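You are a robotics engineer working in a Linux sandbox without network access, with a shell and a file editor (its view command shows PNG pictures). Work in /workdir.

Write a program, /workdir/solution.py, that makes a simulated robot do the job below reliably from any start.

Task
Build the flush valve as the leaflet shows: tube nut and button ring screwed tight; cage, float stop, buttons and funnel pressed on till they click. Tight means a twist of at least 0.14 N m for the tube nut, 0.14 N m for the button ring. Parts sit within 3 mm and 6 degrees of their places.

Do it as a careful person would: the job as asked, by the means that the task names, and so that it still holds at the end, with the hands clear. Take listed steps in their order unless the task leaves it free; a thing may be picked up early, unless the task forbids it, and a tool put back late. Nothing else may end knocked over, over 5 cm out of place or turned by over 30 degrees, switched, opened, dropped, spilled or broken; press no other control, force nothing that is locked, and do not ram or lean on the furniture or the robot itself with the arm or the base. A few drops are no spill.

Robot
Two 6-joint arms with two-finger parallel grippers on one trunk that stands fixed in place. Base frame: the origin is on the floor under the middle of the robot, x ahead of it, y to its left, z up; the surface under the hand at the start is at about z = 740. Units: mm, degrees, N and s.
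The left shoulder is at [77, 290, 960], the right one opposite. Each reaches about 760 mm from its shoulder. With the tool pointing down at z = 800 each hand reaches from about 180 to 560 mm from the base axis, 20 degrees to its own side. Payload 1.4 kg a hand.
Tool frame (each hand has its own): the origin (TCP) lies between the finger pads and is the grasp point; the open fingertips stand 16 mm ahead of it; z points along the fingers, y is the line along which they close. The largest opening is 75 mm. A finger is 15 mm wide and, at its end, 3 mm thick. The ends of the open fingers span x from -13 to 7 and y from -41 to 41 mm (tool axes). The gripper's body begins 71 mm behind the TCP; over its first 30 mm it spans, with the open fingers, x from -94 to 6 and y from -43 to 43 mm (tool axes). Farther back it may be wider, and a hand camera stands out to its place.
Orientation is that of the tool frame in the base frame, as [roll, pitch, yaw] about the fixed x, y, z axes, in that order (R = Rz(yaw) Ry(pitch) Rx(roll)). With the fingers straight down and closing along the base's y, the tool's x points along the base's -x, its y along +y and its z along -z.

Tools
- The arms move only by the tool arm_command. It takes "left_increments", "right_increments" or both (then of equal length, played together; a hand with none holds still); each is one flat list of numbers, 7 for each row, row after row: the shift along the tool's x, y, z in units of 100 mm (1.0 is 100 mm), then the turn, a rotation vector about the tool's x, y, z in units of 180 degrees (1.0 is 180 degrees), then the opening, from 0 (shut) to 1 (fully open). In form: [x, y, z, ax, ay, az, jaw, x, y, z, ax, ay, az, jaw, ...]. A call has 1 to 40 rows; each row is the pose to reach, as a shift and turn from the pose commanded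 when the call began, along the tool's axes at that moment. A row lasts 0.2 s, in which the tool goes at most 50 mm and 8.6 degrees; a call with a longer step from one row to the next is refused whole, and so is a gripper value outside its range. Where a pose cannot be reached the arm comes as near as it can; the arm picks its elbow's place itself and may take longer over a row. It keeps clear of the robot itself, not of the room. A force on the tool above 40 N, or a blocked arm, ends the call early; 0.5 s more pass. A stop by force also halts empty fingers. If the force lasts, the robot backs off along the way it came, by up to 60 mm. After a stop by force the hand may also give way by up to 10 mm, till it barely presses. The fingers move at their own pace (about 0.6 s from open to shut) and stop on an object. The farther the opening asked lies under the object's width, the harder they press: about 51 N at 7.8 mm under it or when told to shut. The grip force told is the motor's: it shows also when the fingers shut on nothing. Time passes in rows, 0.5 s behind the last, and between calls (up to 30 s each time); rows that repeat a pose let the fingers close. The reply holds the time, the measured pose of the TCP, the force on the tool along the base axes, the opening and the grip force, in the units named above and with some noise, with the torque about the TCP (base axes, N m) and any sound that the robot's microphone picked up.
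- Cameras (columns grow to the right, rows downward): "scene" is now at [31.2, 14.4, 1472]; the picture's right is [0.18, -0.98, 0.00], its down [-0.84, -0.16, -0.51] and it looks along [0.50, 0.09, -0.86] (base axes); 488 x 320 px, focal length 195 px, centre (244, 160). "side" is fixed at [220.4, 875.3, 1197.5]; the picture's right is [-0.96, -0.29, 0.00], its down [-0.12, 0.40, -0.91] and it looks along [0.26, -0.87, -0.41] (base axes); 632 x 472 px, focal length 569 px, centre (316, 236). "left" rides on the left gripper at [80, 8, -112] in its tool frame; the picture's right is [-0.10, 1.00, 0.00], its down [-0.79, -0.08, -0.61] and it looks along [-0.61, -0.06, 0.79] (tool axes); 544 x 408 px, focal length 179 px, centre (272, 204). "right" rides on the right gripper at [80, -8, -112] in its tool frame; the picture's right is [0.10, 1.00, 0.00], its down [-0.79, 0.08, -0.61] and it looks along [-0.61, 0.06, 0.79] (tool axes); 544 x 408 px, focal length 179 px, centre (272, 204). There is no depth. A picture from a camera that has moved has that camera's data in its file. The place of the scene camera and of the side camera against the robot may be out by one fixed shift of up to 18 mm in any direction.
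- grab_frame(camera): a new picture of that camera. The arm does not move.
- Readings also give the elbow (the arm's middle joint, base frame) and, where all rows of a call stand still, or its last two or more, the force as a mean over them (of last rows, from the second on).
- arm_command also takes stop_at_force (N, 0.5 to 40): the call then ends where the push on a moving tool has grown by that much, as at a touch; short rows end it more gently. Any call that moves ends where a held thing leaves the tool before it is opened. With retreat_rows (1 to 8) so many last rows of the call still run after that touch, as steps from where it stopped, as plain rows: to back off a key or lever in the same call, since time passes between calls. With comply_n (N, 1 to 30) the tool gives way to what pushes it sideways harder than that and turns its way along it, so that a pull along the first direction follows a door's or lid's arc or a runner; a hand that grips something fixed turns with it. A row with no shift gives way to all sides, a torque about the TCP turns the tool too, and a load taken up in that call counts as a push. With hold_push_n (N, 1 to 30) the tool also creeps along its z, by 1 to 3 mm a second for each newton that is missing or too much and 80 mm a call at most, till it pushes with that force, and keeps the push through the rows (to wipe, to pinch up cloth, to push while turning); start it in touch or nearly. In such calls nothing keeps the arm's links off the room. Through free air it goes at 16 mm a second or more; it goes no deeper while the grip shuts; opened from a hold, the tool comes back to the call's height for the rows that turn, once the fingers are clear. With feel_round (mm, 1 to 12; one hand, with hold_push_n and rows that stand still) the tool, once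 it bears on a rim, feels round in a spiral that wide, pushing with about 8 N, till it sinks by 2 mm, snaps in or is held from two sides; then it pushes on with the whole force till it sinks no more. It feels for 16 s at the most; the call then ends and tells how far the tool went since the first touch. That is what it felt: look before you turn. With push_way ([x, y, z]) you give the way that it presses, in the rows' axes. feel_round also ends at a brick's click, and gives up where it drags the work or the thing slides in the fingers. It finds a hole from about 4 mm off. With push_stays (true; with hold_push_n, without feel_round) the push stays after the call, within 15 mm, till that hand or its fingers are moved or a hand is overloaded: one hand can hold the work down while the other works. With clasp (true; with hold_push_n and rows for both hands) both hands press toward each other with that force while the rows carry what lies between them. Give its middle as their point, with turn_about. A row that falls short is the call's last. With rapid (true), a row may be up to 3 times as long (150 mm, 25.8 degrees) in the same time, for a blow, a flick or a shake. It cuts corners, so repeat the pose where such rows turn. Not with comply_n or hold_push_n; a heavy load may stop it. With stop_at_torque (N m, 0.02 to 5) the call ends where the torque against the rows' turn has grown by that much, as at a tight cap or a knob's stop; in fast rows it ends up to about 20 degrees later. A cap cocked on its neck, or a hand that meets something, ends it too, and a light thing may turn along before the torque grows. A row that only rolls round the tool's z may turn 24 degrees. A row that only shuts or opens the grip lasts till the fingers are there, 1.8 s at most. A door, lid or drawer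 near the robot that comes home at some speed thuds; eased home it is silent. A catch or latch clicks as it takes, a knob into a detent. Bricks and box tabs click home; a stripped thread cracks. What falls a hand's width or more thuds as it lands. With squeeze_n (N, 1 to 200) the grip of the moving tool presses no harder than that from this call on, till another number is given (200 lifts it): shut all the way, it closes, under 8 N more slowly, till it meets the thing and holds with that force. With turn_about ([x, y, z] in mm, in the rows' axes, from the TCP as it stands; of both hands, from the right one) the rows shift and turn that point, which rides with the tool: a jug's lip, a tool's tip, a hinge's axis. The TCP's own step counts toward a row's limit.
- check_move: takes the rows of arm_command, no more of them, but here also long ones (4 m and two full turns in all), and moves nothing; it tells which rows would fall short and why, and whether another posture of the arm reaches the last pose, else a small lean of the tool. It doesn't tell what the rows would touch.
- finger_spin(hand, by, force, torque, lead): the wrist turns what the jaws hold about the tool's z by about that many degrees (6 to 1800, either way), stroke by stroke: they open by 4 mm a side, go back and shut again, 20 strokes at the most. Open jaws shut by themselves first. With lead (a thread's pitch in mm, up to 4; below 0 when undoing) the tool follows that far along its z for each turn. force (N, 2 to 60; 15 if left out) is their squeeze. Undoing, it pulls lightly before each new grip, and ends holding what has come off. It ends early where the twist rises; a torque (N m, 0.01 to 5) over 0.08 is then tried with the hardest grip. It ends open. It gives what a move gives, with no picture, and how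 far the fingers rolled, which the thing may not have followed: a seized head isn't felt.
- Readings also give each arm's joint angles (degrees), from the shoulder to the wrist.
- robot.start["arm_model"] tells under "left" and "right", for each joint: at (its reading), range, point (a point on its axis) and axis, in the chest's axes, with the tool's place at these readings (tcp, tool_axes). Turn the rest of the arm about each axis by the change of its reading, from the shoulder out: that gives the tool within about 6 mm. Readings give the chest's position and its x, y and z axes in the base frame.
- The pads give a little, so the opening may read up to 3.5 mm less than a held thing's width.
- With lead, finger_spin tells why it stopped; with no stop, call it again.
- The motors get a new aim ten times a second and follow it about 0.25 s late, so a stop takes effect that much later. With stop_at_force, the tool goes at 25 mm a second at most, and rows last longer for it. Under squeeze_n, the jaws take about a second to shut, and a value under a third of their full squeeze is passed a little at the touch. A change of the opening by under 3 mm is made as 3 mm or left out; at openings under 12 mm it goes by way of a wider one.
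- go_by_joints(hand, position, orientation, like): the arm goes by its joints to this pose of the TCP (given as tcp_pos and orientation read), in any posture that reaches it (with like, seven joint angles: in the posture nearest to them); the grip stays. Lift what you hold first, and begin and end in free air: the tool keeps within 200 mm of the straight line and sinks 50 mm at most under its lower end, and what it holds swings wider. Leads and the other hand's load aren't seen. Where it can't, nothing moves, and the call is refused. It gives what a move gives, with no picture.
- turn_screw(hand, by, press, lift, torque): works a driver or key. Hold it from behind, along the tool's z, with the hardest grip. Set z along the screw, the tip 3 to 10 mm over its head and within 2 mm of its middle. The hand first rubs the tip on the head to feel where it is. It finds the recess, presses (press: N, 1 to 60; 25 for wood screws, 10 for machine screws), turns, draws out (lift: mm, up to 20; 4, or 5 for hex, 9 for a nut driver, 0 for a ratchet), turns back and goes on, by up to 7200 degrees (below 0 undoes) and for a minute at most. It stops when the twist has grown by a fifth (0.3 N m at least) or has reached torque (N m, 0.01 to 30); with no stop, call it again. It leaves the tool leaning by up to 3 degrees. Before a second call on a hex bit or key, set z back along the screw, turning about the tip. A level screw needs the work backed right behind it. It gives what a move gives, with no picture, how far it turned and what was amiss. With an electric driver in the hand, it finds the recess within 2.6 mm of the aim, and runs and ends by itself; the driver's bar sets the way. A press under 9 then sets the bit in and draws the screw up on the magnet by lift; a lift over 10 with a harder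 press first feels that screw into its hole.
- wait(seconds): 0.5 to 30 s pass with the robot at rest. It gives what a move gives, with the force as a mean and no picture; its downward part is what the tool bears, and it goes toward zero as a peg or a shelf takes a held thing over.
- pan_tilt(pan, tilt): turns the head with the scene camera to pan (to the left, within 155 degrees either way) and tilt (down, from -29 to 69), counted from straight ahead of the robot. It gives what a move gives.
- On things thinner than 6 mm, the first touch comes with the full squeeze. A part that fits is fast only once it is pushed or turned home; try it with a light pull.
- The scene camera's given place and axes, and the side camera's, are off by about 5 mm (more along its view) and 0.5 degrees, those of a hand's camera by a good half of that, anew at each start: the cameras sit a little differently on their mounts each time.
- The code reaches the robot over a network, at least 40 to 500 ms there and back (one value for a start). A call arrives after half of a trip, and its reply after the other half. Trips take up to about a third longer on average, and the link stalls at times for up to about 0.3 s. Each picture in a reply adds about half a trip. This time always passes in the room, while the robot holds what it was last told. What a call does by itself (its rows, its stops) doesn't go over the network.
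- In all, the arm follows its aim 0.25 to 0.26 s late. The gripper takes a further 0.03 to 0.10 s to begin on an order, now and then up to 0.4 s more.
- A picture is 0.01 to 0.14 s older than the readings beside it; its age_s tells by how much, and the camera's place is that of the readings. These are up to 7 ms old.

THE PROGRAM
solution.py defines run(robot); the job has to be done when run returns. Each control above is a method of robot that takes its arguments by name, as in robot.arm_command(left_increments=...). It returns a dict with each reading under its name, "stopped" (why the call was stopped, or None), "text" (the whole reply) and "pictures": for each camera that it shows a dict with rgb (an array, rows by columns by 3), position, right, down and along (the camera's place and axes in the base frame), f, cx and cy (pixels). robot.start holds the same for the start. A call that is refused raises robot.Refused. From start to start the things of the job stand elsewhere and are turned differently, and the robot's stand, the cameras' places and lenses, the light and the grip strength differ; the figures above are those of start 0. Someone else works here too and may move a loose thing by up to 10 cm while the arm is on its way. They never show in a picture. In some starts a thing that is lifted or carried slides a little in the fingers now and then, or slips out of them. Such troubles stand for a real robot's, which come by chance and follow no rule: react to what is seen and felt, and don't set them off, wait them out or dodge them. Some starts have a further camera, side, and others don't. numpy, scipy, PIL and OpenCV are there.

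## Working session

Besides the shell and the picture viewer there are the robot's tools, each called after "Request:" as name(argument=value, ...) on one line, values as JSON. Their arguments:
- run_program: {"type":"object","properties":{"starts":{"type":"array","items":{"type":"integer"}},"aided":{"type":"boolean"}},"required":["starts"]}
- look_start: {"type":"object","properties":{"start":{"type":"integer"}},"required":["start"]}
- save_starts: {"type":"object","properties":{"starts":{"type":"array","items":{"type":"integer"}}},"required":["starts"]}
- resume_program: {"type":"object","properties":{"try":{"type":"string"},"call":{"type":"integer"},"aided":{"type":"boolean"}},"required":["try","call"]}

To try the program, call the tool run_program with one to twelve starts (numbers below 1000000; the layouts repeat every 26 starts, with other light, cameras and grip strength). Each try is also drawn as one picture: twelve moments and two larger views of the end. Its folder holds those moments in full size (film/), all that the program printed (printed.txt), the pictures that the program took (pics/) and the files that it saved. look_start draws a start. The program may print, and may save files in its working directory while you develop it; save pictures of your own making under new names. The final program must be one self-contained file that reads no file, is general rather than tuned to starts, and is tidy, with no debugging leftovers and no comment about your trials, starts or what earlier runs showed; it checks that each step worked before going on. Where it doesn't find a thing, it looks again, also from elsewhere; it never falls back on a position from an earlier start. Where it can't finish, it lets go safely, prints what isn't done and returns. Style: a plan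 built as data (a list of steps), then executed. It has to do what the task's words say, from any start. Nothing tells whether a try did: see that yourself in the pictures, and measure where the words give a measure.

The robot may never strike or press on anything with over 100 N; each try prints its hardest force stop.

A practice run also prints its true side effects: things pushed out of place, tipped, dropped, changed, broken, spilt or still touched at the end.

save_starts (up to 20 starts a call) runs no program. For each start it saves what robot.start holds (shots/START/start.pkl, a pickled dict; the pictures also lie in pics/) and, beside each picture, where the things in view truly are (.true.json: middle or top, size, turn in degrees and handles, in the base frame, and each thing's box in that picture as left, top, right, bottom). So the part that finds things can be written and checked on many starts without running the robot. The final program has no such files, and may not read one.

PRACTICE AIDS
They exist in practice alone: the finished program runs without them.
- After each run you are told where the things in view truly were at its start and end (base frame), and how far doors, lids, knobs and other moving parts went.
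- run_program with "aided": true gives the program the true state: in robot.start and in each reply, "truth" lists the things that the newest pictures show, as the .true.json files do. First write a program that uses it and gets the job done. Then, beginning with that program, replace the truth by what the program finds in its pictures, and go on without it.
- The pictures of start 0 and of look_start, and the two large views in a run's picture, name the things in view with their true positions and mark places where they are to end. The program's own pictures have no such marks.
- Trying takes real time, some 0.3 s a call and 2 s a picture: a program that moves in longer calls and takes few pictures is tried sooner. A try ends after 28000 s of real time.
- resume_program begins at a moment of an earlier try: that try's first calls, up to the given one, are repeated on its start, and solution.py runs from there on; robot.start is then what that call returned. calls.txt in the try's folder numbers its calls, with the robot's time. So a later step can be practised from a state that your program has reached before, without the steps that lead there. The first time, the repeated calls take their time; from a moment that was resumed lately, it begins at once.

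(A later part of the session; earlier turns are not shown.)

```bash
cd /workdir && cat src/d_picture.py src/e_belief.py
```

```text
# ---------------------------------------------------------------- pictures

HUES = {'red': (2, 12, 0.5), 'orange': (23, 11, 0.66), 'yellow': (48, 13, 0.62), 'green': (125, 40, 0.35),
        'blue': (220, 25, 0.5)}
WOOD = np.array([1.0, 0.83, 0.58])


def ramp(x, zero, one):
    return np.clip((x - zero) / (one - zero), 0, 1)


@dataclass
class Edges:
    """The visible edges of a solid: points in its own frame, pixels, outward normals and lengths in the picture."""
    points: np.ndarray
    pixels: np.ndarray
    normals: np.ndarray
    length: np.ndarray
    outline: np.ndarray
    seen: float

    @property
    def size(self):
        return np.ptp(self.pixels, axis=0).max()

    @property
    def weight(self):
        return self.length * np.where(self.outline, 1, 0.5)


class Picture:
    def __init__(self, shot):
        self.focal, self.centre = shot['f'], np.array([shot['cx'], shot['cy']]) - 0.5
        self.rgb = shot['rgb'].astype(np.float32)
        self.extent = np.array(self.rgb.shape[1::-1])
        axes = Rotation.from_matrix(np.array([shot['right'], shot['down'], shot['along']]).T)
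        self.stated = pose(axes.as_matrix(), shot['position'])
        self.tints = {}

    def project(self, X):
        return X[..., :2] / X[..., 2:].clip(1) * self.focal + self.centre

    def on_level(self, camera, pixels, z):
        """Where the rays through the pixels come down to the height z."""
        flat = (np.asarray(pixels) - self.centre) / self.focal
        ray = flat @ camera[:3, :2].T + camera[:3, 2]
        return camera[:3, 3] + ray * (z - camera[2, 3]) / ray[..., 2:].clip(None, -0.01)

    def inside(self, pixels, border=3):
        return ((pixels > border) & (pixels < self.extent - 1 - border)).all(-1)

    @staticmethod
    def sample(image, pixels, how=cv2.INTER_LINEAR):
        grid = pixels.astype(np.float32).reshape(len(pixels), -1, 2)
        values = cv2.remap(image, grid, None, how, borderMode=cv2.BORDER_REPLICATE)
        return values.reshape(pixels.shape[:-1] + image.shape[2:])

    @cached_property
    def smooth(self):
        return cv2.GaussianBlur(self.rgb, (0, 0), 0.7)

    @cached_property
    def grain(self):
        """The direction of the edge at each pixel as a doubled angle, of length 1 where the edge is clear."""
        gx, gy = (cv2.Sobel(self.smooth, -1, *order, scale=1 / 8) for order in ((1, 0), (0, 1)))
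        xx, yy, xy = (cv2.transform(a * b, np.ones((1, 3))) for a, b in ((gx, gx), (gy, gy), (gx, gy)))
        return np.dstack([xx - yy, 2 * xy]) / (xx + yy + 25)[..., None]

    @cached_property
    def hsv(self):
        """Hue, saturation and value, with the colour cast taken out by the look of the table."""
        h, s, v = cv2.split(cv2.cvtColor(self.smooth[::4, ::4] / 255, cv2.COLOR_RGB2HSV))
        x, y, _ = self.on_level(self.stated, np.mgrid[:self.extent[0]:4, :self.extent[1]:4].T, TABLE).transpose(2, 0, 1)
        wood = (abs(h - 40) < 25) & (s > 0.14) & (s < 0.65) & (v > 0.22) & (v < 0.97) & (abs(x - 450) < 180) & (abs(y) < 600)
        table = np.median(self.smooth[::4, ::4][wood], axis=0) if wood.mean() > 0.01 else 170 * WOOD
        return cv2.split(cv2.cvtColor(self.smooth * np.float32(WOOD / table), cv2.COLOR_RGB2HSV))

    @cached_property
    def oddness(self):
        """How unlike the table round it each pixel is, from 0 to 1."""
        small = self.smooth[::4, ::4].astype(np.uint8)
        around = cv2.resize(cv2.medianBlur(small, 13), tuple(self.extent)).astype(np.float32)
        ratio = cv2.log((self.smooth + 10) / (around + 10))
        hue = cv2.magnitude(ratio[..., 0] - ratio[..., 1], ratio[..., 2] - ratio[..., 1])
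        light = ratio[..., 1] - cv2.GaussianBlur(ratio[..., 1], (0, 0), 3)
        return np.maximum(ramp(hue, 0.05, 0.14), ramp(abs(light), 0.06, 0.2))

    def tint(self, colour):
        """How well each pixel fits a colour, from 0 to 1."""
        if colour not in self.tints:
            h, s, v = self.hsv
            if colour in HUES:
                hue, width, vivid = HUES[colour]
                fit = ramp(abs(wrap(h - hue)), width + 3, width - 3) * ramp(s, vivid - 0.06, vivid + 0.06)
                fit *= ramp(v, 0.1, 0.2)
            elif colour in ('black', 'dark'):
                fit = ramp(v, 0.45, 0.25) if colour == 'black' else ramp(v, 0.8, 0.55)
            elif colour == 'white':
                fit = ramp(s, 0.32, 0.2) * ramp(v, 0.45, 0.7)
            elif colour == 'grey':
                fit = np.maximum(ramp(s, 0.3, 0.18), (abs(h - 215) < 40) & (s < 0.45)) * ramp(v, 0.12, 0.22)
            elif colour == 'wood':
                fit = ramp(abs(h - 36), 18, 12) * ramp(s, 0.24, 0.34) * ramp(s, 0.68, 0.6)
            else:
                fit = self.oddness * (1 - cv2.dilate(np.max([self.tint(hue) for hue in HUES], axis=0), np.ones((3, 3))))
            self.tints[colour] = fit.astype(np.float32)
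        return self.tints[colour]

    def edges(self, camera, solid, T, screens=()):
        """The edges of a solid at T that it doesn't hide itself and that are clear of the screens (solids with poses)."""
        M, eye = inv(camera) @ T, carry(inv(T), camera[:3, 3])
        points, tangents, outward, length, outline = solid.edges(eye)
        X = carry(M, points)
        pixels = self.project(X)
        lifted = points + 0.1 * outward + unit(eye - points)
        free = ~solid.hides(lifted, eye)
        keep = free & (X[:, 2] > 20) & self.inside(pixels)
        along, out = (100 * (self.project(X + 0.01 * v @ M[:3, :3].T) - pixels) for v in (tangents, outward))
        normals = unit(along)[:, ::-1] * [1, -1]
        normals *= np.where((normals * out).sum(1) < 0, -1, 1)[:, None]
        beside = 2.5 * X[:, 2:] / self.focal * normals @ M[:2, :3]
        probes = (lifted + 2 * unit(eye - points))[:, None] + np.stack([beside, -beside], 1)
        for screen, S in screens:
            if keep.any():
                hidden = screen.hides(carry(inv(S) @ T, probes[keep].reshape(-1, 3)), carry(inv(S), camera[:3, 3]))
                keep[keep] = ~hidden.reshape(-1, 2).any(1)
        if keep.sum() < 10:
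            return None
        return Edges(points[keep], pixels[keep], normals[keep], (length * norm(along, axis=1))[keep], outline[keep],
                     length[keep].sum() / length[free].sum())

    def scores(self, edges, colour, reach):
        """How well the edges and the colour within them fit at each shift of up to reach pixels."""
        low, high = np.floor(edges.pixels.min(0)).astype(int) - 4, np.ceil(edges.pixels.max(0)).astype(int) + 5
        width, height = high - low
        (nx, ny), weight = edges.normals.T, edges.weight / edges.weight.sum()
        rim = weight * edges.outline / max(weight @ edges.outline, 1e-6) * 0.6

        def splat(pixels, values):
            corner, image = np.floor(pixels).astype(int), 0
            for step in ((0, 0), (0, 1), (1, 0), (1, 1)):
                x, y = (corner + step - low).T
                image += np.bincount(y * width + x, values * (1 - abs(pixels - corner - step)).prod(1), width * height)
            return image.reshape(height, width)

        def window(image):
            return cv2.warpAffine(image, np.float32([[1, 0, reach - low[0]], [0, 1, reach - low[1]]]),
                                  (width + 2 * reach, height + 2 * reach), flags=cv2.INTER_NEAREST)

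        kernel = np.dstack([splat(edges.pixels, weight * (nx * nx - ny * ny)), splat(edges.pixels, weight * 2 * nx * ny),
                            splat(edges.pixels - 1.3 * edges.normals, rim) - splat(edges.pixels + 2 * edges.normals, rim)])
        return cv2.matchTemplate(np.dstack([window(self.grain), window(self.tint(colour))]),
                                 kernel.astype(np.float32), cv2.TM_CCORR)

    def match(self, edges, spread):
        """For each edge point, how far out the likeliest step in colour lies, and how strong it is."""
        reach = np.ceil(min(2.5 * np.max(spread), 9)) + 1
        steps = np.arange(-reach, reach + 0.1, 0.5)
        line = edges.pixels[:, None] + edges.normals[:, None] * steps[:, None]
        aside = (edges.normals[:, ::-1] * [1, -1])[:, None]
        values = sum(self.sample(self.rgb, line + k * aside, cv2.INTER_CUBIC) for k in (-0.8, 0, 0.8)) / 3
        slope, steps = norm(values[:, 2:] - values[:, :-2], axis=2), steps[2:-2]
        before, here, after = slope[:, :-2], slope[:, 1:-1], slope[:, 2:]
        merit = ((here >= before) & (here > after) & (here > 5)) * np.sqrt(here)
        merit = merit * np.exp(-0.5 * (steps / np.reshape(spread, (-1, 1))) ** 2)
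        best = np.arange(len(merit)), merit.argmax(1)
        a, b, c = before[best], here[best], after[best]
        found = merit[best] > 0
        return found * (steps[best[1]] + 0.25 * (a - c) / np.minimum(a - 2 * b + c, -1e-6)), found * b

    def gain(self, M, points, normals):
        """Pixels along the normals for each small move of the solid, which stands at M before the camera."""
        X = carry(M, points)
        g = np.c_[normals, -(normals * X[:, :2]).sum(1) / X[:, 2]] * self.focal / X[:, 2:] @ M[:3, :3]
        return np.c_[g, np.cross(points, g)]

    def agreement(self, edges, colour):
        """The share of the edges that the picture bears out, and the share of the inside that has the colour."""
        offset, strength = self.match(edges, 1.0)
        (nx, ny), grain = edges.normals.T, self.sample(self.grain, edges.pixels)
        aligned = grain[:, 0] * (nx * nx - ny * ny) + grain[:, 1] * 2 * nx * ny > 0.5 * norm(grain, axis=1)
        hit = (strength > 0) * aligned * ramp(abs(offset), 1.3, 0.5)
        inside = self.sample(self.tint(colour), edges.pixels - 1.3 * edges.normals)
        return (np.average(hit, weights=edges.weight),
                np.average(inside, weights=edges.length * (edges.outline + 1e-3)))


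# ---------------------------------------------------------------- what is known, and how surely

def spread(mm, degrees):
    return np.r_[np.broadcast_to(mm, 3), rad(np.broadcast_to(degrees, 3))]


# An arm's errors: joint offsets, their drift with posture, the joints' give under the hand's weight, the shoulder's pose.
OFFSET, DRIFT, GIVE, BASE = (slice(6 * k, 6 * k + 6) for k in range(4))
ARM_SPREAD = np.r_[1.2, 1.2, 1.2, 4, 4, 4, 0.15, 0.2, 0.2, 0.3, 0.3, 0.3, 0, 0.3, 0.3, 0.6, 0.6, 0.6, spread(10, 0.6)]
ARM_USUAL = np.r_[np.zeros(12), 0, 0.05, 0.05, 0.4, 0.5, 0, spread(0, [0, -0.7, 0])]
HAND_MASS_CENTRE = np.array([-44, 0, -110.0])


def weight_levers(points, axes, tool):
    return np.cross(axes, carry(tool, HAND_MASS_CENTRE)[..., None, :] - points)[..., 2] / -100


def nudged(T, step):
    """A pose shifted along its parent's axes and turned about them where it stands."""
    return pose(Rotation.from_rotvec(step[3:]).as_matrix() @ T[:3, :3], T[:3, 3] + step[:3])


def own_axes(T):
    """Turns such a step into the pose's own axes."""
    return np.kron(np.eye(2), T[:3, :3].T)


class Belief:
    """An iterated Kalman filter over both arms' errors and a tree of poses: cameras, parts and their parents."""

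    def __init__(self, names):
        self.slot, size = {}, 0
        for name in (*SIDE, *names):
            width = len(ARM_SPREAD) if name in SIDE else 6
            self.slot[name], size = slice(size, size + width), size + width
        self.cov = np.zeros((size, size))
        self.errors, self.joints, self.local, self.parent = {}, {}, {}, {}
        for hand in SIDE:
            self.errors[hand] = ARM_USUAL
            self.cov[self.slot[hand], self.slot[hand]] = np.diag(ARM_SPREAD ** 2)

    def __contains__(self, name):
        return name in self.local

    def read(self, hand, q):
        """Takes new joint readings; the drift fades and is renewed as the joints move."""
        moved = abs(q - self.joints.get(hand, q))
        self.joints[hand] = q
        keep = np.exp(-(moved.sum() / 300 + 0.15 * np.tanh(moved.max() / 2) ** 2))
        rows = np.arange(len(self.cov))[self.slot[hand]][DRIFT]
        self.errors[hand] = np.array(self.errors[hand])
        self.errors[hand][DRIFT] *= keep
        self.cov[rows] *= keep
        self.cov[:, rows] *= keep
        self.cov[rows, rows] += (1 - keep ** 2) * ARM_SPREAD[DRIFT] ** 2

    def base(self, hand):
        return shift(*shoulder(hand)) @ exp(self.errors[hand][BASE]) @ shift(*-shoulder(hand))

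    def bend(self, hand, q):
        e = self.errors[hand]
        return e[OFFSET] + e[DRIFT] + e[GIVE] * weight_levers(*joint_screws(hand, q))

    def tool(self, hand, q):
        """Where the tool truly is at these readings."""
        return self.base(hand) @ links(hand, q + self.bend(hand, q))[-1]

    def reach(self, hand, T):
        """The readings at which the tool truly is at T."""
        q = joints_for(hand, inv(self.base(hand)) @ T)
        return q - self.bend(hand, q - self.errors[hand][OFFSET])

    def frame(self, name):
        """A pose in the base frame, and how its small moves in its own axes hang on the state."""
        if name in SIDE:
            q = self.joints[name]
            points, axes, T = joint_screws(name, q + self.bend(name, q))
            turns = adjoint(inv(T)) @ rad(np.c_[np.cross(points, axes), axes].T)
            J = np.zeros((6, len(self.cov)))
            J[:, self.slot[name]] = np.c_[turns, turns, turns * weight_levers(points, axes, T),
                                          adjoint(inv(T) @ shift(*shoulder(name))) @ own_axes(self.base(name))]
            return self.base(name) @ T, J
        if name is None:
            return np.eye(4), np.zeros((6, len(self.cov)))
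        T, J = self.frame(self.parent[name])
        J = adjoint(inv(self.local[name])) @ J
        J[:, self.slot[name]] += own_axes(self.local[name])
        return T @ self.local[name], J

    def __getitem__(self, name):
        if name in SIDE:
            return self.tool(name, self.joints[name])
        return np.eye(4) if name is None else self[self.parent[name]] @ self.local[name]

    def relative(self, seen_from, name):
        """The pose of name in the frame of an earlier frame() result, with its Jacobian."""
        (C, JC), (T, J) = seen_from, self.frame(name)
        return inv(C) @ T, J - adjoint(inv(T) @ C) @ JC

    def put(self, name, parent, local, sigma, axes=None):
        """Starts afresh with a pose in the parent's frame."""
        self.parent[name], self.local[name] = parent, local
        self.cov[self.slot[name]] = self.cov[:, self.slot[name]] = 0
        self.loosen(name, sigma, axes)

    def loosen(self, name, sigma, axes=None):
        """Allows for an unseen move, given along the axes of a frame that is told in the parent's (default: these)."""
        A = np.eye(6) if axes is None else adjoint(shift(*-self.local[name][:3, 3]) @ axes)
        self.cov[self.slot[name], self.slot[name]] += A * sigma ** 2 @ A.T

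    def attach(self, name, parent):
        """Hangs a pose on another parent without changing what is known."""
        local, J = self.relative(self.frame(parent), name)
        J = own_axes(local).T @ J
        self.cov[self.slot[name]] = J @ self.cov
        self.cov[:, self.slot[name]] = self.cov @ J.T
        self.parent[name], self.local[name] = parent, local

    def pin(self, name, misfit, sigma):
        """Takes in that misfit(pose in the parent's frame) is zero within sigma."""
        local, sigma = self.local[name], np.asarray(sigma, float)
        H = np.zeros((len(sigma), len(self.cov)))
        H[:, self.slot[name]] = np.transpose([misfit(nudged(local, 1e-4 * e)) - misfit(local) for e in np.eye(6)]) / 1e-4
        self.become(self.updated(H / sigma[:, None], -misfit(local) / sigma)[0])

    def become(self, other):
        vars(self).update(vars(other))

    def forget(self, name):
        del self.local[name], self.parent[name]
        self.cov[self.slot[name]] = self.cov[:, self.slot[name]] = 0

    def copy(self):
        twin = copy(self)
        for key in ('cov', 'errors', 'joints', 'local', 'parent'):
            setattr(twin, key, getattr(self, key).copy())
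        return twin

    def updated(self, H, z):
        """The belief after measurements z = H dx + unit noise, and the step dx to it."""
        PH = self.cov @ H.T
        K = np.linalg.solve(H @ PH + np.eye(len(z)), PH.T).T
        dx, new = K @ z, self.copy()
        new.cov = self.cov - K @ PH.T
        new.cov = (new.cov + new.cov.T) / 2
        new.errors = {hand: e + dx[self.slot[hand]] for hand, e in self.errors.items()}
        new.local = {name: nudged(T, dx[self.slot[name]]) for name, T in self.local.items()}
        return new, dx


def edge_evidence(picture, M, edges, targets, weight, scale):
    """Boils the matched edges of one solid down to six rows of unit noise; edges may all seem a little out or aside."""
    miss = ((targets - picture.project(carry(M, edges.points))) * edges.normals).sum(1)
    J = np.c_[picture.gain(M, edges.points, edges.normals), 0.25 * edges.outline, 0.12 * edges.normals]
    weight = weight / (1 + (miss / scale) ** 2)
    weight = weight / (1 + weight.sum() / 80) / 0.35 ** 2
    A, b = J.T * weight @ J, J.T * weight @ miss
    nuisance = A[:6, 6:] @ np.linalg.inv(A[6:, 6:] + np.eye(3))
    power, axes = np.linalg.eigh(A[:6, :6] - nuisance @ A[6:, :6])
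    root = np.sqrt(power.clip(1e-6))
    return root[:, None] * axes.T, axes.T @ (b[:6] - nuisance @ b[6:]) / root


def peaks(scores, count):
    """The highest local maxima of a map of shifts, as pairs of score and shift."""
    y, x = np.nonzero(scores >= cv2.dilate(scores, np.ones((5, 5), np.uint8)))
    return [(scores[y[k], x[k]], np.array([x[k], y[k]]) - len(scores) // 2) for k in np.argsort(-scores[y, x])[:count]]


def consistent_shifts(candidates, cov):
    """The likeliest choice among candidates (index, gain, shift), given the joint covariance of all shifts."""
    best, best_total = {}, 0
    for seed in sorted(candidates, key=lambda c: -c[1])[:6]:
        mean, C, chosen, total, left = np.zeros(len(cov)), cov, {}, 0, [seed]
        while left:
            rated = []
            for k, gain, offset in left:
                at = slice(2 * k, 2 * k + 2)
                miss = offset - mean[at]
                surprise = miss @ np.linalg.solve(C[at, at], miss)
                rated.append((gain - surprise / 2 if surprise < 20 else -1, k, at, miss, offset))
            gain, k, at, miss, offset = max(rated, key=lambda r: r[0])
            if gain <= 0:
                break
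            K = C[:, at] @ np.linalg.inv(C[at, at])
            mean, C, chosen[k], total = mean + K @ miss, C - K @ C[at], offset, total + gain
            left = [c for c in candidates if c[0] not in chosen]
        if total > best_total:
            best, best_total = chosen, total
    return best


def align(prior, picture, camera, solids, screens):
    """Fits the belief to the edges of the solids (name: solid and colour); screens(belief, name) may hide them.

    Returns the new belief and, for each solid in view, its edges and how well the picture bears them out.
    """
    def edges_of(belief, names):
        C = belief[camera]
        found = {name: picture.edges(C, solids[name][0], belief[name], screens(belief, name)) for name in names}
        return {name: edges for name, edges in found.items() if edges and edges.size > 5}

    in_view, eye = edges_of(prior, solids), prior.frame(camera)
    names, rows, slack, candidates = list(in_view), [], [], []
    for k, (name, edges) in enumerate(in_view.items()):
        M, J = prior.relative(eye, name)
        rows.append(picture.gain(M, np.tile(edges.points.mean(0), (2, 1)), np.eye(2)) @ J)
        slack += [1.2 + 0.015 * edges.size] * 2
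        reach = int(min(3.5 * np.sqrt(np.diag(rows[k] @ prior.cov @ rows[k].T).max()) + 4, 60))
        candidates += [(k, 25 * (score - 0.2), offset)
                       for score, offset in peaks(picture.scores(edges, solids[name][1], reach), 4) if score > 0.2]
    chosen = {}
    if candidates:
        H, slack = np.vstack(rows), np.array(slack)
        chosen = consistent_shifts(candidates, H @ prior.cov @ H.T + np.diag(slack ** 2))
    rating = {name: (edges, 0.0) for name, edges in in_view.items()}
    while chosen:
        pick = np.ravel([(2 * k, 2 * k + 1) for k in chosen])
        belief, dx = prior.updated(H[pick] / slack[pick, None], np.ravel(list(chosen.values())) / slack[pick])
        doubt = belief.cov
        for shrink in (1.0, 0.5, 0.0):
            matched, eye = {}, belief.frame(camera)
            for name, edges in edges_of(belief, [names[k] for k in chosen]).items():
                M, J = belief.relative(eye, name)
                G = picture.gain(M, edges.points, edges.normals)
                sigma = np.hypot(0.8, shrink * np.sqrt((G @ (J @ doubt @ J.T) * G).sum(1)))
                offset, strength = picture.match(edges, sigma)
                weight = edges.weight / edges.length.clip(2) * strength / (strength + 15)
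                weight *= 0.4 if solids[name][1] == 'chrome' else 1
                matched[name] = edges, edges.pixels + offset[:, None] * edges.normals, weight, 0.6 * sigma
            for _ in range(2 * bool(matched)):
                eye, blocks = belief.frame(camera), []
                for name, evidence in matched.items():
                    M, J = belief.relative(eye, name)
                    A, z = edge_evidence(picture, M, *evidence)
                    blocks.append(np.c_[A @ J, z + A @ J @ dx])
                blocks = np.vstack(blocks)
                belief, dx = prior.updated(blocks[:, :-1], blocks[:, -1])
        for name, edges in edges_of(belief, matched).items():
            shape, colour = picture.agreement(edges, solids[name][1])
            rating[name] = edges, shape * min(1, 0.6 + colour)
        good = {k: offset for k, offset in chosen.items() if rating[names[k]][1] > FAIR}
        if len(good) == len(chosen):
            return belief, rating
        chosen = good
    return prior, rating


FAIR = 0.35
```

```bash
cd /workdir && cat src/f_arms.py src/g_scene.py
```

```text
# ---------------------------------------------------------------- moving the arms

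COMPLIANCE = np.array([0.8, 0.82, 0.82, 2.9, 6.3, 6.3])      # degrees per N m
FRICTION = np.array([0.12, 0.25, 0.15, 0.2, 0.25, 0.18])      # degrees by which a joint trails its command
FULL_OPENING = 75.0


class Trouble(Exception):
    """A step went wrong in a way that another attempt may mend."""


class NoWay(Trouble):
    """No free path leads to where a hand should go."""


def ease(path, mm, degrees):
    """Where along a dense list of poses the rows fall (as fractional indices), starting and ending at half pace."""
    step = inv(path[:-1]) @ path[1:]
    angle = deg(np.arccos(((np.trace(step, axis1=1, axis2=2) - 2) / 2).clip(-1, 1)))
    length = np.r_[0, np.maximum(norm(step[:, :3, 3], axis=1) / mm, angle / degrees).cumsum()]
    pace = np.r_[0.5, np.ones(max(int(np.ceil(length[-1] - 1)), 0)), 0.5] if length[-1] > 0.5 else np.ones(1)
    return np.interp(pace.cumsum() / pace.sum() * length[-1], length, np.arange(len(path)))


class Arms:
    """Sends rows, keeps track of the commanded poses and hands the readings to the belief."""

    def __init__(self, robot, belief):
        self.robot, self.belief, self.reply = robot, belief, robot.start
        self.aim = {hand: self.read_pose(hand) for hand in SIDE}
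        self.jaw = {hand: min(self.opening(hand), FULL_OPENING) for hand in SIDE}
        self.sense = {hand: np.zeros(6) for hand in SIDE}      # the way that each joint has last turned
        self.bias = {hand: np.zeros(6) for hand in SIDE}       # command less reading, apart from friction and load
        self.loaded = dict.fromkeys(SIDE, False)
        self.heard = ''
        self.take(robot.start)

    def read_pose(self, hand):
        R = Rotation.from_euler('xyz', self.reply[hand + '_orientation'], degrees=True)
        return pose(R.as_matrix(), self.reply[hand + '_tcp_pos'])

    def joints(self, hand):
        return self.belief.joints[hand]

    def opening(self, hand):
        return self.reply[hand + '_opening']

    def load(self, hand):
        """Force and torque on the tool."""
        force = self.reply.get(hand + '_mean force') or self.reply[hand + '_contact_force']
        return np.r_[force, self.reply[hand + '_ft_torque']]

    def take(self, reply):
        self.reply = reply
        self.heard += ''.join(line for line in reply['text'].splitlines() if line.startswith('heard'))
        for hand in SIDE:
            self.belief.read(hand, joints_for(hand, self.read_pose(hand)))

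    def send(self, hand, joints, hold=1, **options):
        """Commands a list of joint angles, row by row; tells whether the arm was let run to the end."""
        poses = [self.aim[hand]]
        for T in links(hand, np.clip(joints, JOINT_MIN - 3, JOINT_MAX + 0.5))[-1]:
            x = log(inv(poses[-1]) @ T)
            count = int(max(norm(x[:3]) / 48, deg(norm(x[3:])) / 8.3)) + 1
            poses += list(between(poses[-1], T, np.arange(1, count + 1) / count))
        return self.play(hand, poses[1:] + poses[-1:] * hold, **options)

    def play(self, hand, poses, may_stop=False, **options):
        for first in range(0, len(poses), 40):
            rows = [np.r_[log(inv(self.aim[hand]) @ T) / np.repeat([100, np.pi], 3), self.jaw[hand] / FULL_OPENING]
                    for T in poses[first:first + 40]]
            self.take(self.robot.arm_command(**{hand + '_increments': np.ravel(rows).tolist()}, **options))
            self.aim[hand] = poses[first + len(rows) - 1]
            if self.reply['stopped'] or 'as far as the arm can' in self.reply['text']:
                self.aim[hand], self.bias[hand], self.loaded[hand] = self.read_pose(hand), np.zeros(6), False
                self.sense[hand] = np.zeros(6)
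                if self.reply['stopped'] and not may_stop:
                    raise Trouble(self.reply['stopped'])
                return False
        return True

    def commanded(self, hand):
        return joints_for(hand, self.aim[hand])

    def lead(self, hand, q):
        """The commands that take the joints through the readings q against their friction."""
        sense, now, rows = self.sense[hand], self.joints(hand), []
        if not self.loaded[hand]:
            self.bias[hand] = (self.commanded(hand) - now - FRICTION * sense).clip(-5, 5)
        for goal in q:
            sense, now = sense + (np.sign(goal - now) - sense) * (1 - np.exp(-abs(goal - now) / 0.2)), goal
            rows.append(goal + self.bias[hand] + FRICTION * sense)
        self.sense[hand] = sense
        return np.array(rows)

    def sweep(self, hand, stations):
        """Moves by the joints through free air."""
        self.sense[hand] = np.tanh(stations[-1] - ([self.joints(hand)] + stations)[-2])
        stations = [self.commanded(hand), *stations[:-1], stations[-1] + FRICTION * self.sense[hand]]
        rows = [a + (b - a) * at / 40 for a, b in zip(stations, stations[1:])
                for at in ease(links(hand, np.linspace(a, b, 41))[-1], 42, 7.5)]
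        self.loaded[hand] = False
        if not self.send(hand, rows):
            raise NoWay('the %s hand falls short on its way' % hand)

    def yielding(self, hand, q, point, force):
        """How far the joints give when the hand exerts a force at a point of the tool."""
        points, axes, T = joint_screws(hand, q)
        return COMPLIANCE * (np.cross(axes, carry(T, point)[..., None, :] - points) @ force) / 1000

    def follow(self, hand, path, mm=12.0, degrees=7.0, hold=1, touch=False, **options):
        """Takes the true tool along a dense list of poses.

        touch tells that the move may end against something, so that the next one begins by taking the load off.
        """
        at, q = ease(path, mm, degrees), self.belief.reach(hand, path)
        rows = self.lead(hand, np.stack([np.interp(at, np.arange(len(path)), column) for column in q.T], 1))
        self.loaded[hand] = touch
        return self.send(hand, rows, hold, **options)

    def line(self, hand, T, **options):
        """Takes the true tool straight to T."""
        return self.follow(hand, between(self.belief[hand], T, np.linspace(0, 1, 9)), **options)

    def bear(self, hand, q, point, forces, hold=2, **options):
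        """Pushes down at a point of the tool with these forces in turn; at the commands q the hand would just touch."""
        self.loaded[hand] = True
        rows = q + np.reshape(forces, (-1, 1)) * self.yielding(hand, q, point, [0, 0, -1])
        return self.send(hand, rows, hold, **options)

    def grip(self, hand, opening, squeeze=200):
        self.jaw[hand] = float(np.clip(opening, 0, FULL_OPENING))
        self.play(hand, [self.aim[hand]], squeeze_n=squeeze)

    def steady_load(self, hand, count):
        """The mean of so many readings of force and torque."""
        loads = [self.load(hand)]
        for _ in range(count - 1):
            self.take(self.robot.wait(seconds=0.5))
            loads.append(self.load(hand))
        return np.mean(loads, axis=0)


# ---------------------------------------------------------------- the scene

def best_first(merit):
    order = np.argsort(-merit, axis=None)
    return order[np.isfinite(merit.flat[order])]


class Scene:
    """What stands where, and the moves and views that this leaves free."""

    def __init__(self, robot):
        self.robot = robot
        self.belief = Belief([*SHAPES, 'left camera', 'right camera', 'head'])
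        self.arms = Arms(robot, self.belief)
        self.fixtures, self.table, self.leaflet, self.site = [], None, None, None
        self.held = {}          # hand: the part that it grips, and the grasp
        self.random = np.random.default_rng(0)
        self.mounts = {hand: inv(self.arms.read_pose(hand)) @ Picture(robot.start['pictures'][hand]).stated
                       for hand in SIDE}
        for hand, mount in self.mounts.items():
            self.belief.put(hand + ' camera', hand, mount, spread([2, 2, 5], 0.3), mount)

    def parts(self):
        return [name for name in SHAPES if name in self.belief]

    def root(self, name):
        """The hand that carries a part, or None."""
        while name not in (None, *SIDE):
            name = self.belief.parent[name]
        return name

    def arm_solids(self, hand, q, opening=None):
        """The solids of an arm and their poses at the readings q; with an opening given, of the empty hand."""
        belief = self.belief
        frames = [belief.base(hand) @ T for T in links(hand, q + belief.bend(hand, q))]
        held = [(SHAPES[name], frames[-1] @ inv(belief[hand]) @ belief[name])
                for name in self.parts() if self.root(name) == hand and opening is None]
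        solids = gripper(hand, opening or round(self.arms.opening(hand)))
        return [(solid, frames[-1]) for solid in solids] + held + [(solid, frames[k]) for k, solid in ARM_LINKS]

    def other_arm(self, hand):
        return self.arm_solids(OTHER[hand], self.arms.joints(OTHER[hand]))

    def standing(self, but=()):
        return self.fixtures + [(SHAPES[name], self.belief[name]) for name in self.parts()
                                if name not in but and not self.root(name)]

    def room(self, hand, q, obstacles, opening=None, arm=None):
        """The gap that the arm keeps at each of the readings q; arm is the other arm's solids.

        With an opening given the hand is at work, and its fingertips may come closer than the rest.
        """
        solids, least = self.arm_solids(hand, q, opening), np.full(len(q), FAR)
        for k, (solid, poses) in enumerate(solids):
            near = obstacles + [(TRUNK, np.eye(4))] * (k < len(solids) - len(ARM_LINKS))
            gaps = np.minimum(clearance(solid, poses, near), headroom(solid, poses))
            least = np.minimum(least, 3 * gaps + 1.5 if opening and k == 0 else gaps)
            if arm:
                least = np.minimum(least, clearance(solid, poses, arm, ARM_MARGIN))
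        return least

    def ease_of(self, hand, poses, obstacles, opening, rise, strict=True, arm=None):
        """How comfortably the hand works at each pose and up to rise mm above it; -inf where it can't."""
        merit, flat = np.full(poses.shape[:-2], -np.inf), poses.reshape(-1, 4, 4)
        k = np.flatnonzero((flat[:, 2, 2] < 0.1) & (abs(flat[:, 2, 1]) < 0.55))
        q, raised = self.belief.reach(hand, flat[k]), self.belief.reach(hand, lifted(flat[k], rise))
        margin = np.minimum(joint_margin(q), joint_margin(raised))
        margin[abs(q - raised).max(1) > 60] = 0
        keep = (margin > (7 if strict else 1)) & np.all([headroom(solid, flat[k]) > 0.5 for solid in gripper(hand, opening)], axis=0)
        k, margin = k[keep], margin[keep]
        gap = self.room(hand, q[keep], obstacles, opening, self.other_arm(hand) if self.busy(OTHER[hand]) else arm)
        slant = ((180 - tilt(flat[k])) / 40) ** 2 + 4 * abs(flat[k, 2, 1])
        merit.flat[k] = np.where(gap > (3 if strict else 0.5), -12 / gap.clip(0.5, 15) - 12 / margin.clip(1, 30) - slant, -np.inf)
        return merit

    def grasp_merits(self, hand, name, T, spare, rise, obstacles, strict):
        """Rates every grasp and heading for the part at T."""
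        every, clear = grasps(name)
        merit = np.full(clear.shape, -np.inf)
        for width in {g.width for g in every}:
            rows = [k for k, g in enumerate(every) if g.width == width and clear[k].any()]
            poses = T @ np.array([every[k].tool(HEADINGS) for k in rows])
            usable = clear[rows]
            rated = np.full(usable.shape, -np.inf)
            rated[usable] = self.ease_of(hand, poses[usable], obstacles, every[rows[0]].opening(spare), rise, strict)
            merit[rows] = rated
        return merit

    def route(self, hand, goal):
        """Joint stations that lead to the goal in free air, or None; it climbs from both ends till they can be joined."""
        belief, obstacles, arm = self.belief, self.standing(), self.other_arm(hand)
        ends = np.array([self.arms.joints(hand), goal])
        gaps, places, known = self.room(hand, ends, obstacles, arm=arm), belief.tool(hand, ends)[:, :3, 3], {}

        def free(a, b, margin):
            key = a.tobytes() + b.tobytes(), margin
            if key not in known:
                q = np.linspace(a, b, int(abs(b - a).max() / 2.5) + 3)
                away = norm(belief.tool(hand, q)[:, None, :3, 3] - places, axis=2)
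                wanted = np.minimum(margin, (gaps - 1.5 + margin / 150 * away).min(1))
                known[key] = (self.room(hand, q, obstacles, arm=arm) >= wanted).all()
            return known[key]

        def climb(q, margin, jitter):
            chain = [q]
            for rise in (30, 50, 60, 70):
                T = belief.tool(hand, chain[-1])
                steps = np.r_[[belief.reach(hand, shift(z=rise) @ T)], chain[-1] + self.random.normal(0, jitter, (40, 6))]
                steps = steps.clip(JOINT_MIN + 3, JOINT_MAX - 3)
                gain = (belief.tool(hand, steps)[:, 2, 3] - T[2, 3]).clip(None, rise)
                merit = gain + 2 * self.room(hand, steps, obstacles, arm=arm) - norm(steps - chain[-1], axis=1) / 4
                chain += list(islice((q for q in steps[best_first(merit)[:6]] if free(chain[-1], q, margin)), 1))
            return chain

        if gaps[1] < 0:
            return None
        if free(*ends, 18):
            return [goal]
        for margin, jitter in ((18, 4), (18, 8), (18, 14), (14, 20), (12, 8), (12, 14), (10, 25), (10, 25)):
            out, back = (climb(q, margin, jitter) for q in ends)
            for i, j in sorted(np.ndindex(len(out), len(back)), key=sum):
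                if free(out[i], back[j], margin):
                    way = out[:i + 1] + back[j::-1]
                    for k in range(len(way) - 2, 0, -1):
                        if free(way[k - 1], way[k + 1], margin):
                            del way[k]
                    return way[1:]
        return None

    def above(self, hand, T):
        """The lowest pose straight over T at which the hand has room to swing, open and shut, or else the roomiest."""
        poses = shift(z=np.arange(0, 200, 15)) @ T
        q = self.belief.reach(hand, poses)
        gaps = self.room(hand, q, self.standing(), arm=self.other_arm(hand))
        passable = np.logical_and.accumulate((joint_margin(q) > 2) & (gaps > gaps[0] - 1.5))
        if not self.busy(hand):
            gaps = np.minimum(gaps, clearance(MITTEN, poses, self.standing()) + 8)
        return poses[np.where(passable, gaps.clip(None, 14), -np.inf).argmax()]

    def travel(self, hand, T, opening=None):
        """Takes the hand to T through free air, and the other hand out of its way if need be."""
        arms, belief = self.arms, self.belief
        first = self.above(hand, belief[hand])
        if first[2, 3] > belief[hand][2, 3] + 1:
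            arms.line(hand, first, mm=25, hold=0)
        if opening:
            arms.grip(hand, opening)
        last = self.above(hand, T)
        way = self.route(hand, belief.reach(hand, last))
        if way is None and not self.busy(OTHER[hand]) and not self.parked(OTHER[hand]) and T is not PARK[hand]:
            self.park(OTHER[hand])
            way = self.route(hand, belief.reach(hand, last))
        if way is None:
            raise NoWay('no free way for the %s hand' % hand)
        arms.sweep(hand, way)
        if last[2, 3] > T[2, 3] + 1:
            arms.line(hand, T, mm=20)

    def busy(self, hand):
        return hand in self.held

    def parked(self, hand):
        return norm((self.belief[hand] - PARK[hand])[:3, 3]) < 50

    def park(self, hand):
        if not self.parked(hand) and not self.busy(hand):
            self.travel(hand, PARK[hand])

    def make_way(self, hand, poses, opening=None):
        """Parks the other hand if it is near where this one is going to work."""
        solids = self.arm_solids(hand, self.belief.reach(hand, np.array(poses)), opening)
        if min(clearance(solid, T, self.other_arm(hand), ARM_MARGIN).min() for solid, T in solids) < 18:
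            self.park(OTHER[hand])

    def views(self, hand, point, merit, distances=(130, 170, 220), but=(), arm=None):
        """The poses from which the hand's camera sees the point, best first; merit rates the directions to the camera."""
        mount = self.belief.local[hand + ' camera']
        rays = np.array([(turn('y', -a) @ turn('x', b))[:3, 2]
                         for a, b in ((14, -28), (14, 28), (33, -38), (33, 38), (0, -40), (0, 40))])
        spots = mount[:3, 3] + np.multiply.outer(distances, rays).reshape(-1, 3)
        heading, lean = np.mgrid[-180:180:15, -25:81:13].reshape(2, -1)
        poses = (shift(*point) @ down(heading, lean)[:, None] @ shift(*-spots.T)).reshape(-1, 4, 4)
        poses = np.r_[poses, [self.belief[hand]]]
        q = self.belief.reach(hand, poses)
        eyes, seen = carry(poses, mount[:3, 3]), carry(inv(poses @ mount), point)
        score = merit(unit(eyes - point)) - np.log(seen[:, 2].clip(1)) - norm(q - self.arms.joints(hand), axis=1) / 400
        score[-1] += 0.3 if (abs(seen[-1, :2]) / [0.9, 0.6] < seen[-1, 2]).all() else -np.inf
        keep = (joint_margin(q) > 6) & np.isfinite(score) & (abs(q[:, 0]) < 100)
        arm = self.other_arm(hand) if arm is None else arm
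        for solid, T in self.standing(but) + arm[1:2]:
            if solid.distance(carry(inv(T), point)) > 0:
                keep[keep] = ~solid.hides(carry(inv(T), eyes[keep]), carry(inv(T), point))
        keep[-1] &= not any(solid.hides(mount[None, :3, 3], carry(inv(poses[-1]), point))[0]
                            for solid, _ in self.arm_solids(hand, q[-1])[:2])
        order = best_first(np.where(keep, score, -np.inf))
        for first in range(0, len(order), 60):
            batch = order[first:first + 60]
            yield from poses[batch[self.room(hand, q[batch], self.standing(), arm=arm) > 15]][::4]

    def go_and_see(self, hand, point, merit, **options):
        """Takes the hand to the best view of the point that it can get to; tells whether there was one."""
        for T in islice(self.views(hand, point, merit, **options), 3):
            try:
                if norm(log(inv(T) @ self.belief[hand])) > 1e-3:
                    self.travel(hand, T)
                return True
            except NoWay:
                continue
        return False

    def frame(self, camera):
        return Picture(self.robot.grab_frame(camera=camera)['pictures'][camera])

    def shoot(self, hand):
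        """A picture taken with the arm at rest; the camera's stated place tells where the arm has crept to."""
        for _ in range(4):
            picture, before = self.frame(hand), self.belief[hand]
            self.belief.read(hand, joints_for(hand, picture.stated @ inv(self.mounts[hand])))
            if norm((self.belief[hand] - before)[:3, 3]) < 0.7:
                break
        return picture

    def look(self, hand, *doubts):
        """Takes a picture and fits the belief to it; returns how well it bears out each part in view."""
        return self.study(self.shoot(hand), hand, *doubts)

    def study(self, picture, hand, *doubts):
        """For doubts, each a part and a spread, it also tries whether these parts have moved by so much."""
        solids = {name: (SHAPES[name], COLOUR[name]) for name in self.parts()}
        own, other = gripper(hand, round(self.arms.opening(hand)))[:2], self.other_arm(hand)
        other = other[:3] + other[-len(ARM_LINKS):]

        @lru_cache(maxsize=1)
        def placed(belief):
            return {name: (SHAPES[name], belief[name]) for name in solids}, [(solid, belief[hand]) for solid in own]

        def screens(belief, name):
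            parts, fingers = placed(belief)
            return [v for n, v in parts.items() if n != name] + fingers + other

        belief, rating = align(self.belief, picture, hand + ' camera', solids, screens)
        doubts = [doubt for doubt in doubts if doubt[0] in rating and rating[doubt[0]][1] < 0.7]
        if doubts:
            loose = self.belief.copy()
            for doubt in doubts:
                loose.loosen(*doubt)
            loose, second = align(loose, picture, hand + ' camera', solids, screens)
            if any(second[name][1] > max(rating[name][1] + 0.12, FAIR) for name, *_ in doubts if name in second):
                belief, rating = loose, second
        self.belief.become(belief)
        return rating

    def calibrate(self, hand, picture):
        """Fits the camera's place on the hand to the outline of the empty fingers."""
        fingers = {hand: (Fingers(self.arms.opening(hand)), 'dark')}
        belief, rating = align(self.belief, picture, hand + ' camera', fingers, lambda *_: [])
        if rating[hand][1] > 0.7:
            self.belief.become(belief)
        return rating[hand][1] > 0.7


PARK = {hand: shift(200, 450 * side, 1000) @ down(20 * side, 0) for hand, side in SIDE.items()}
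```

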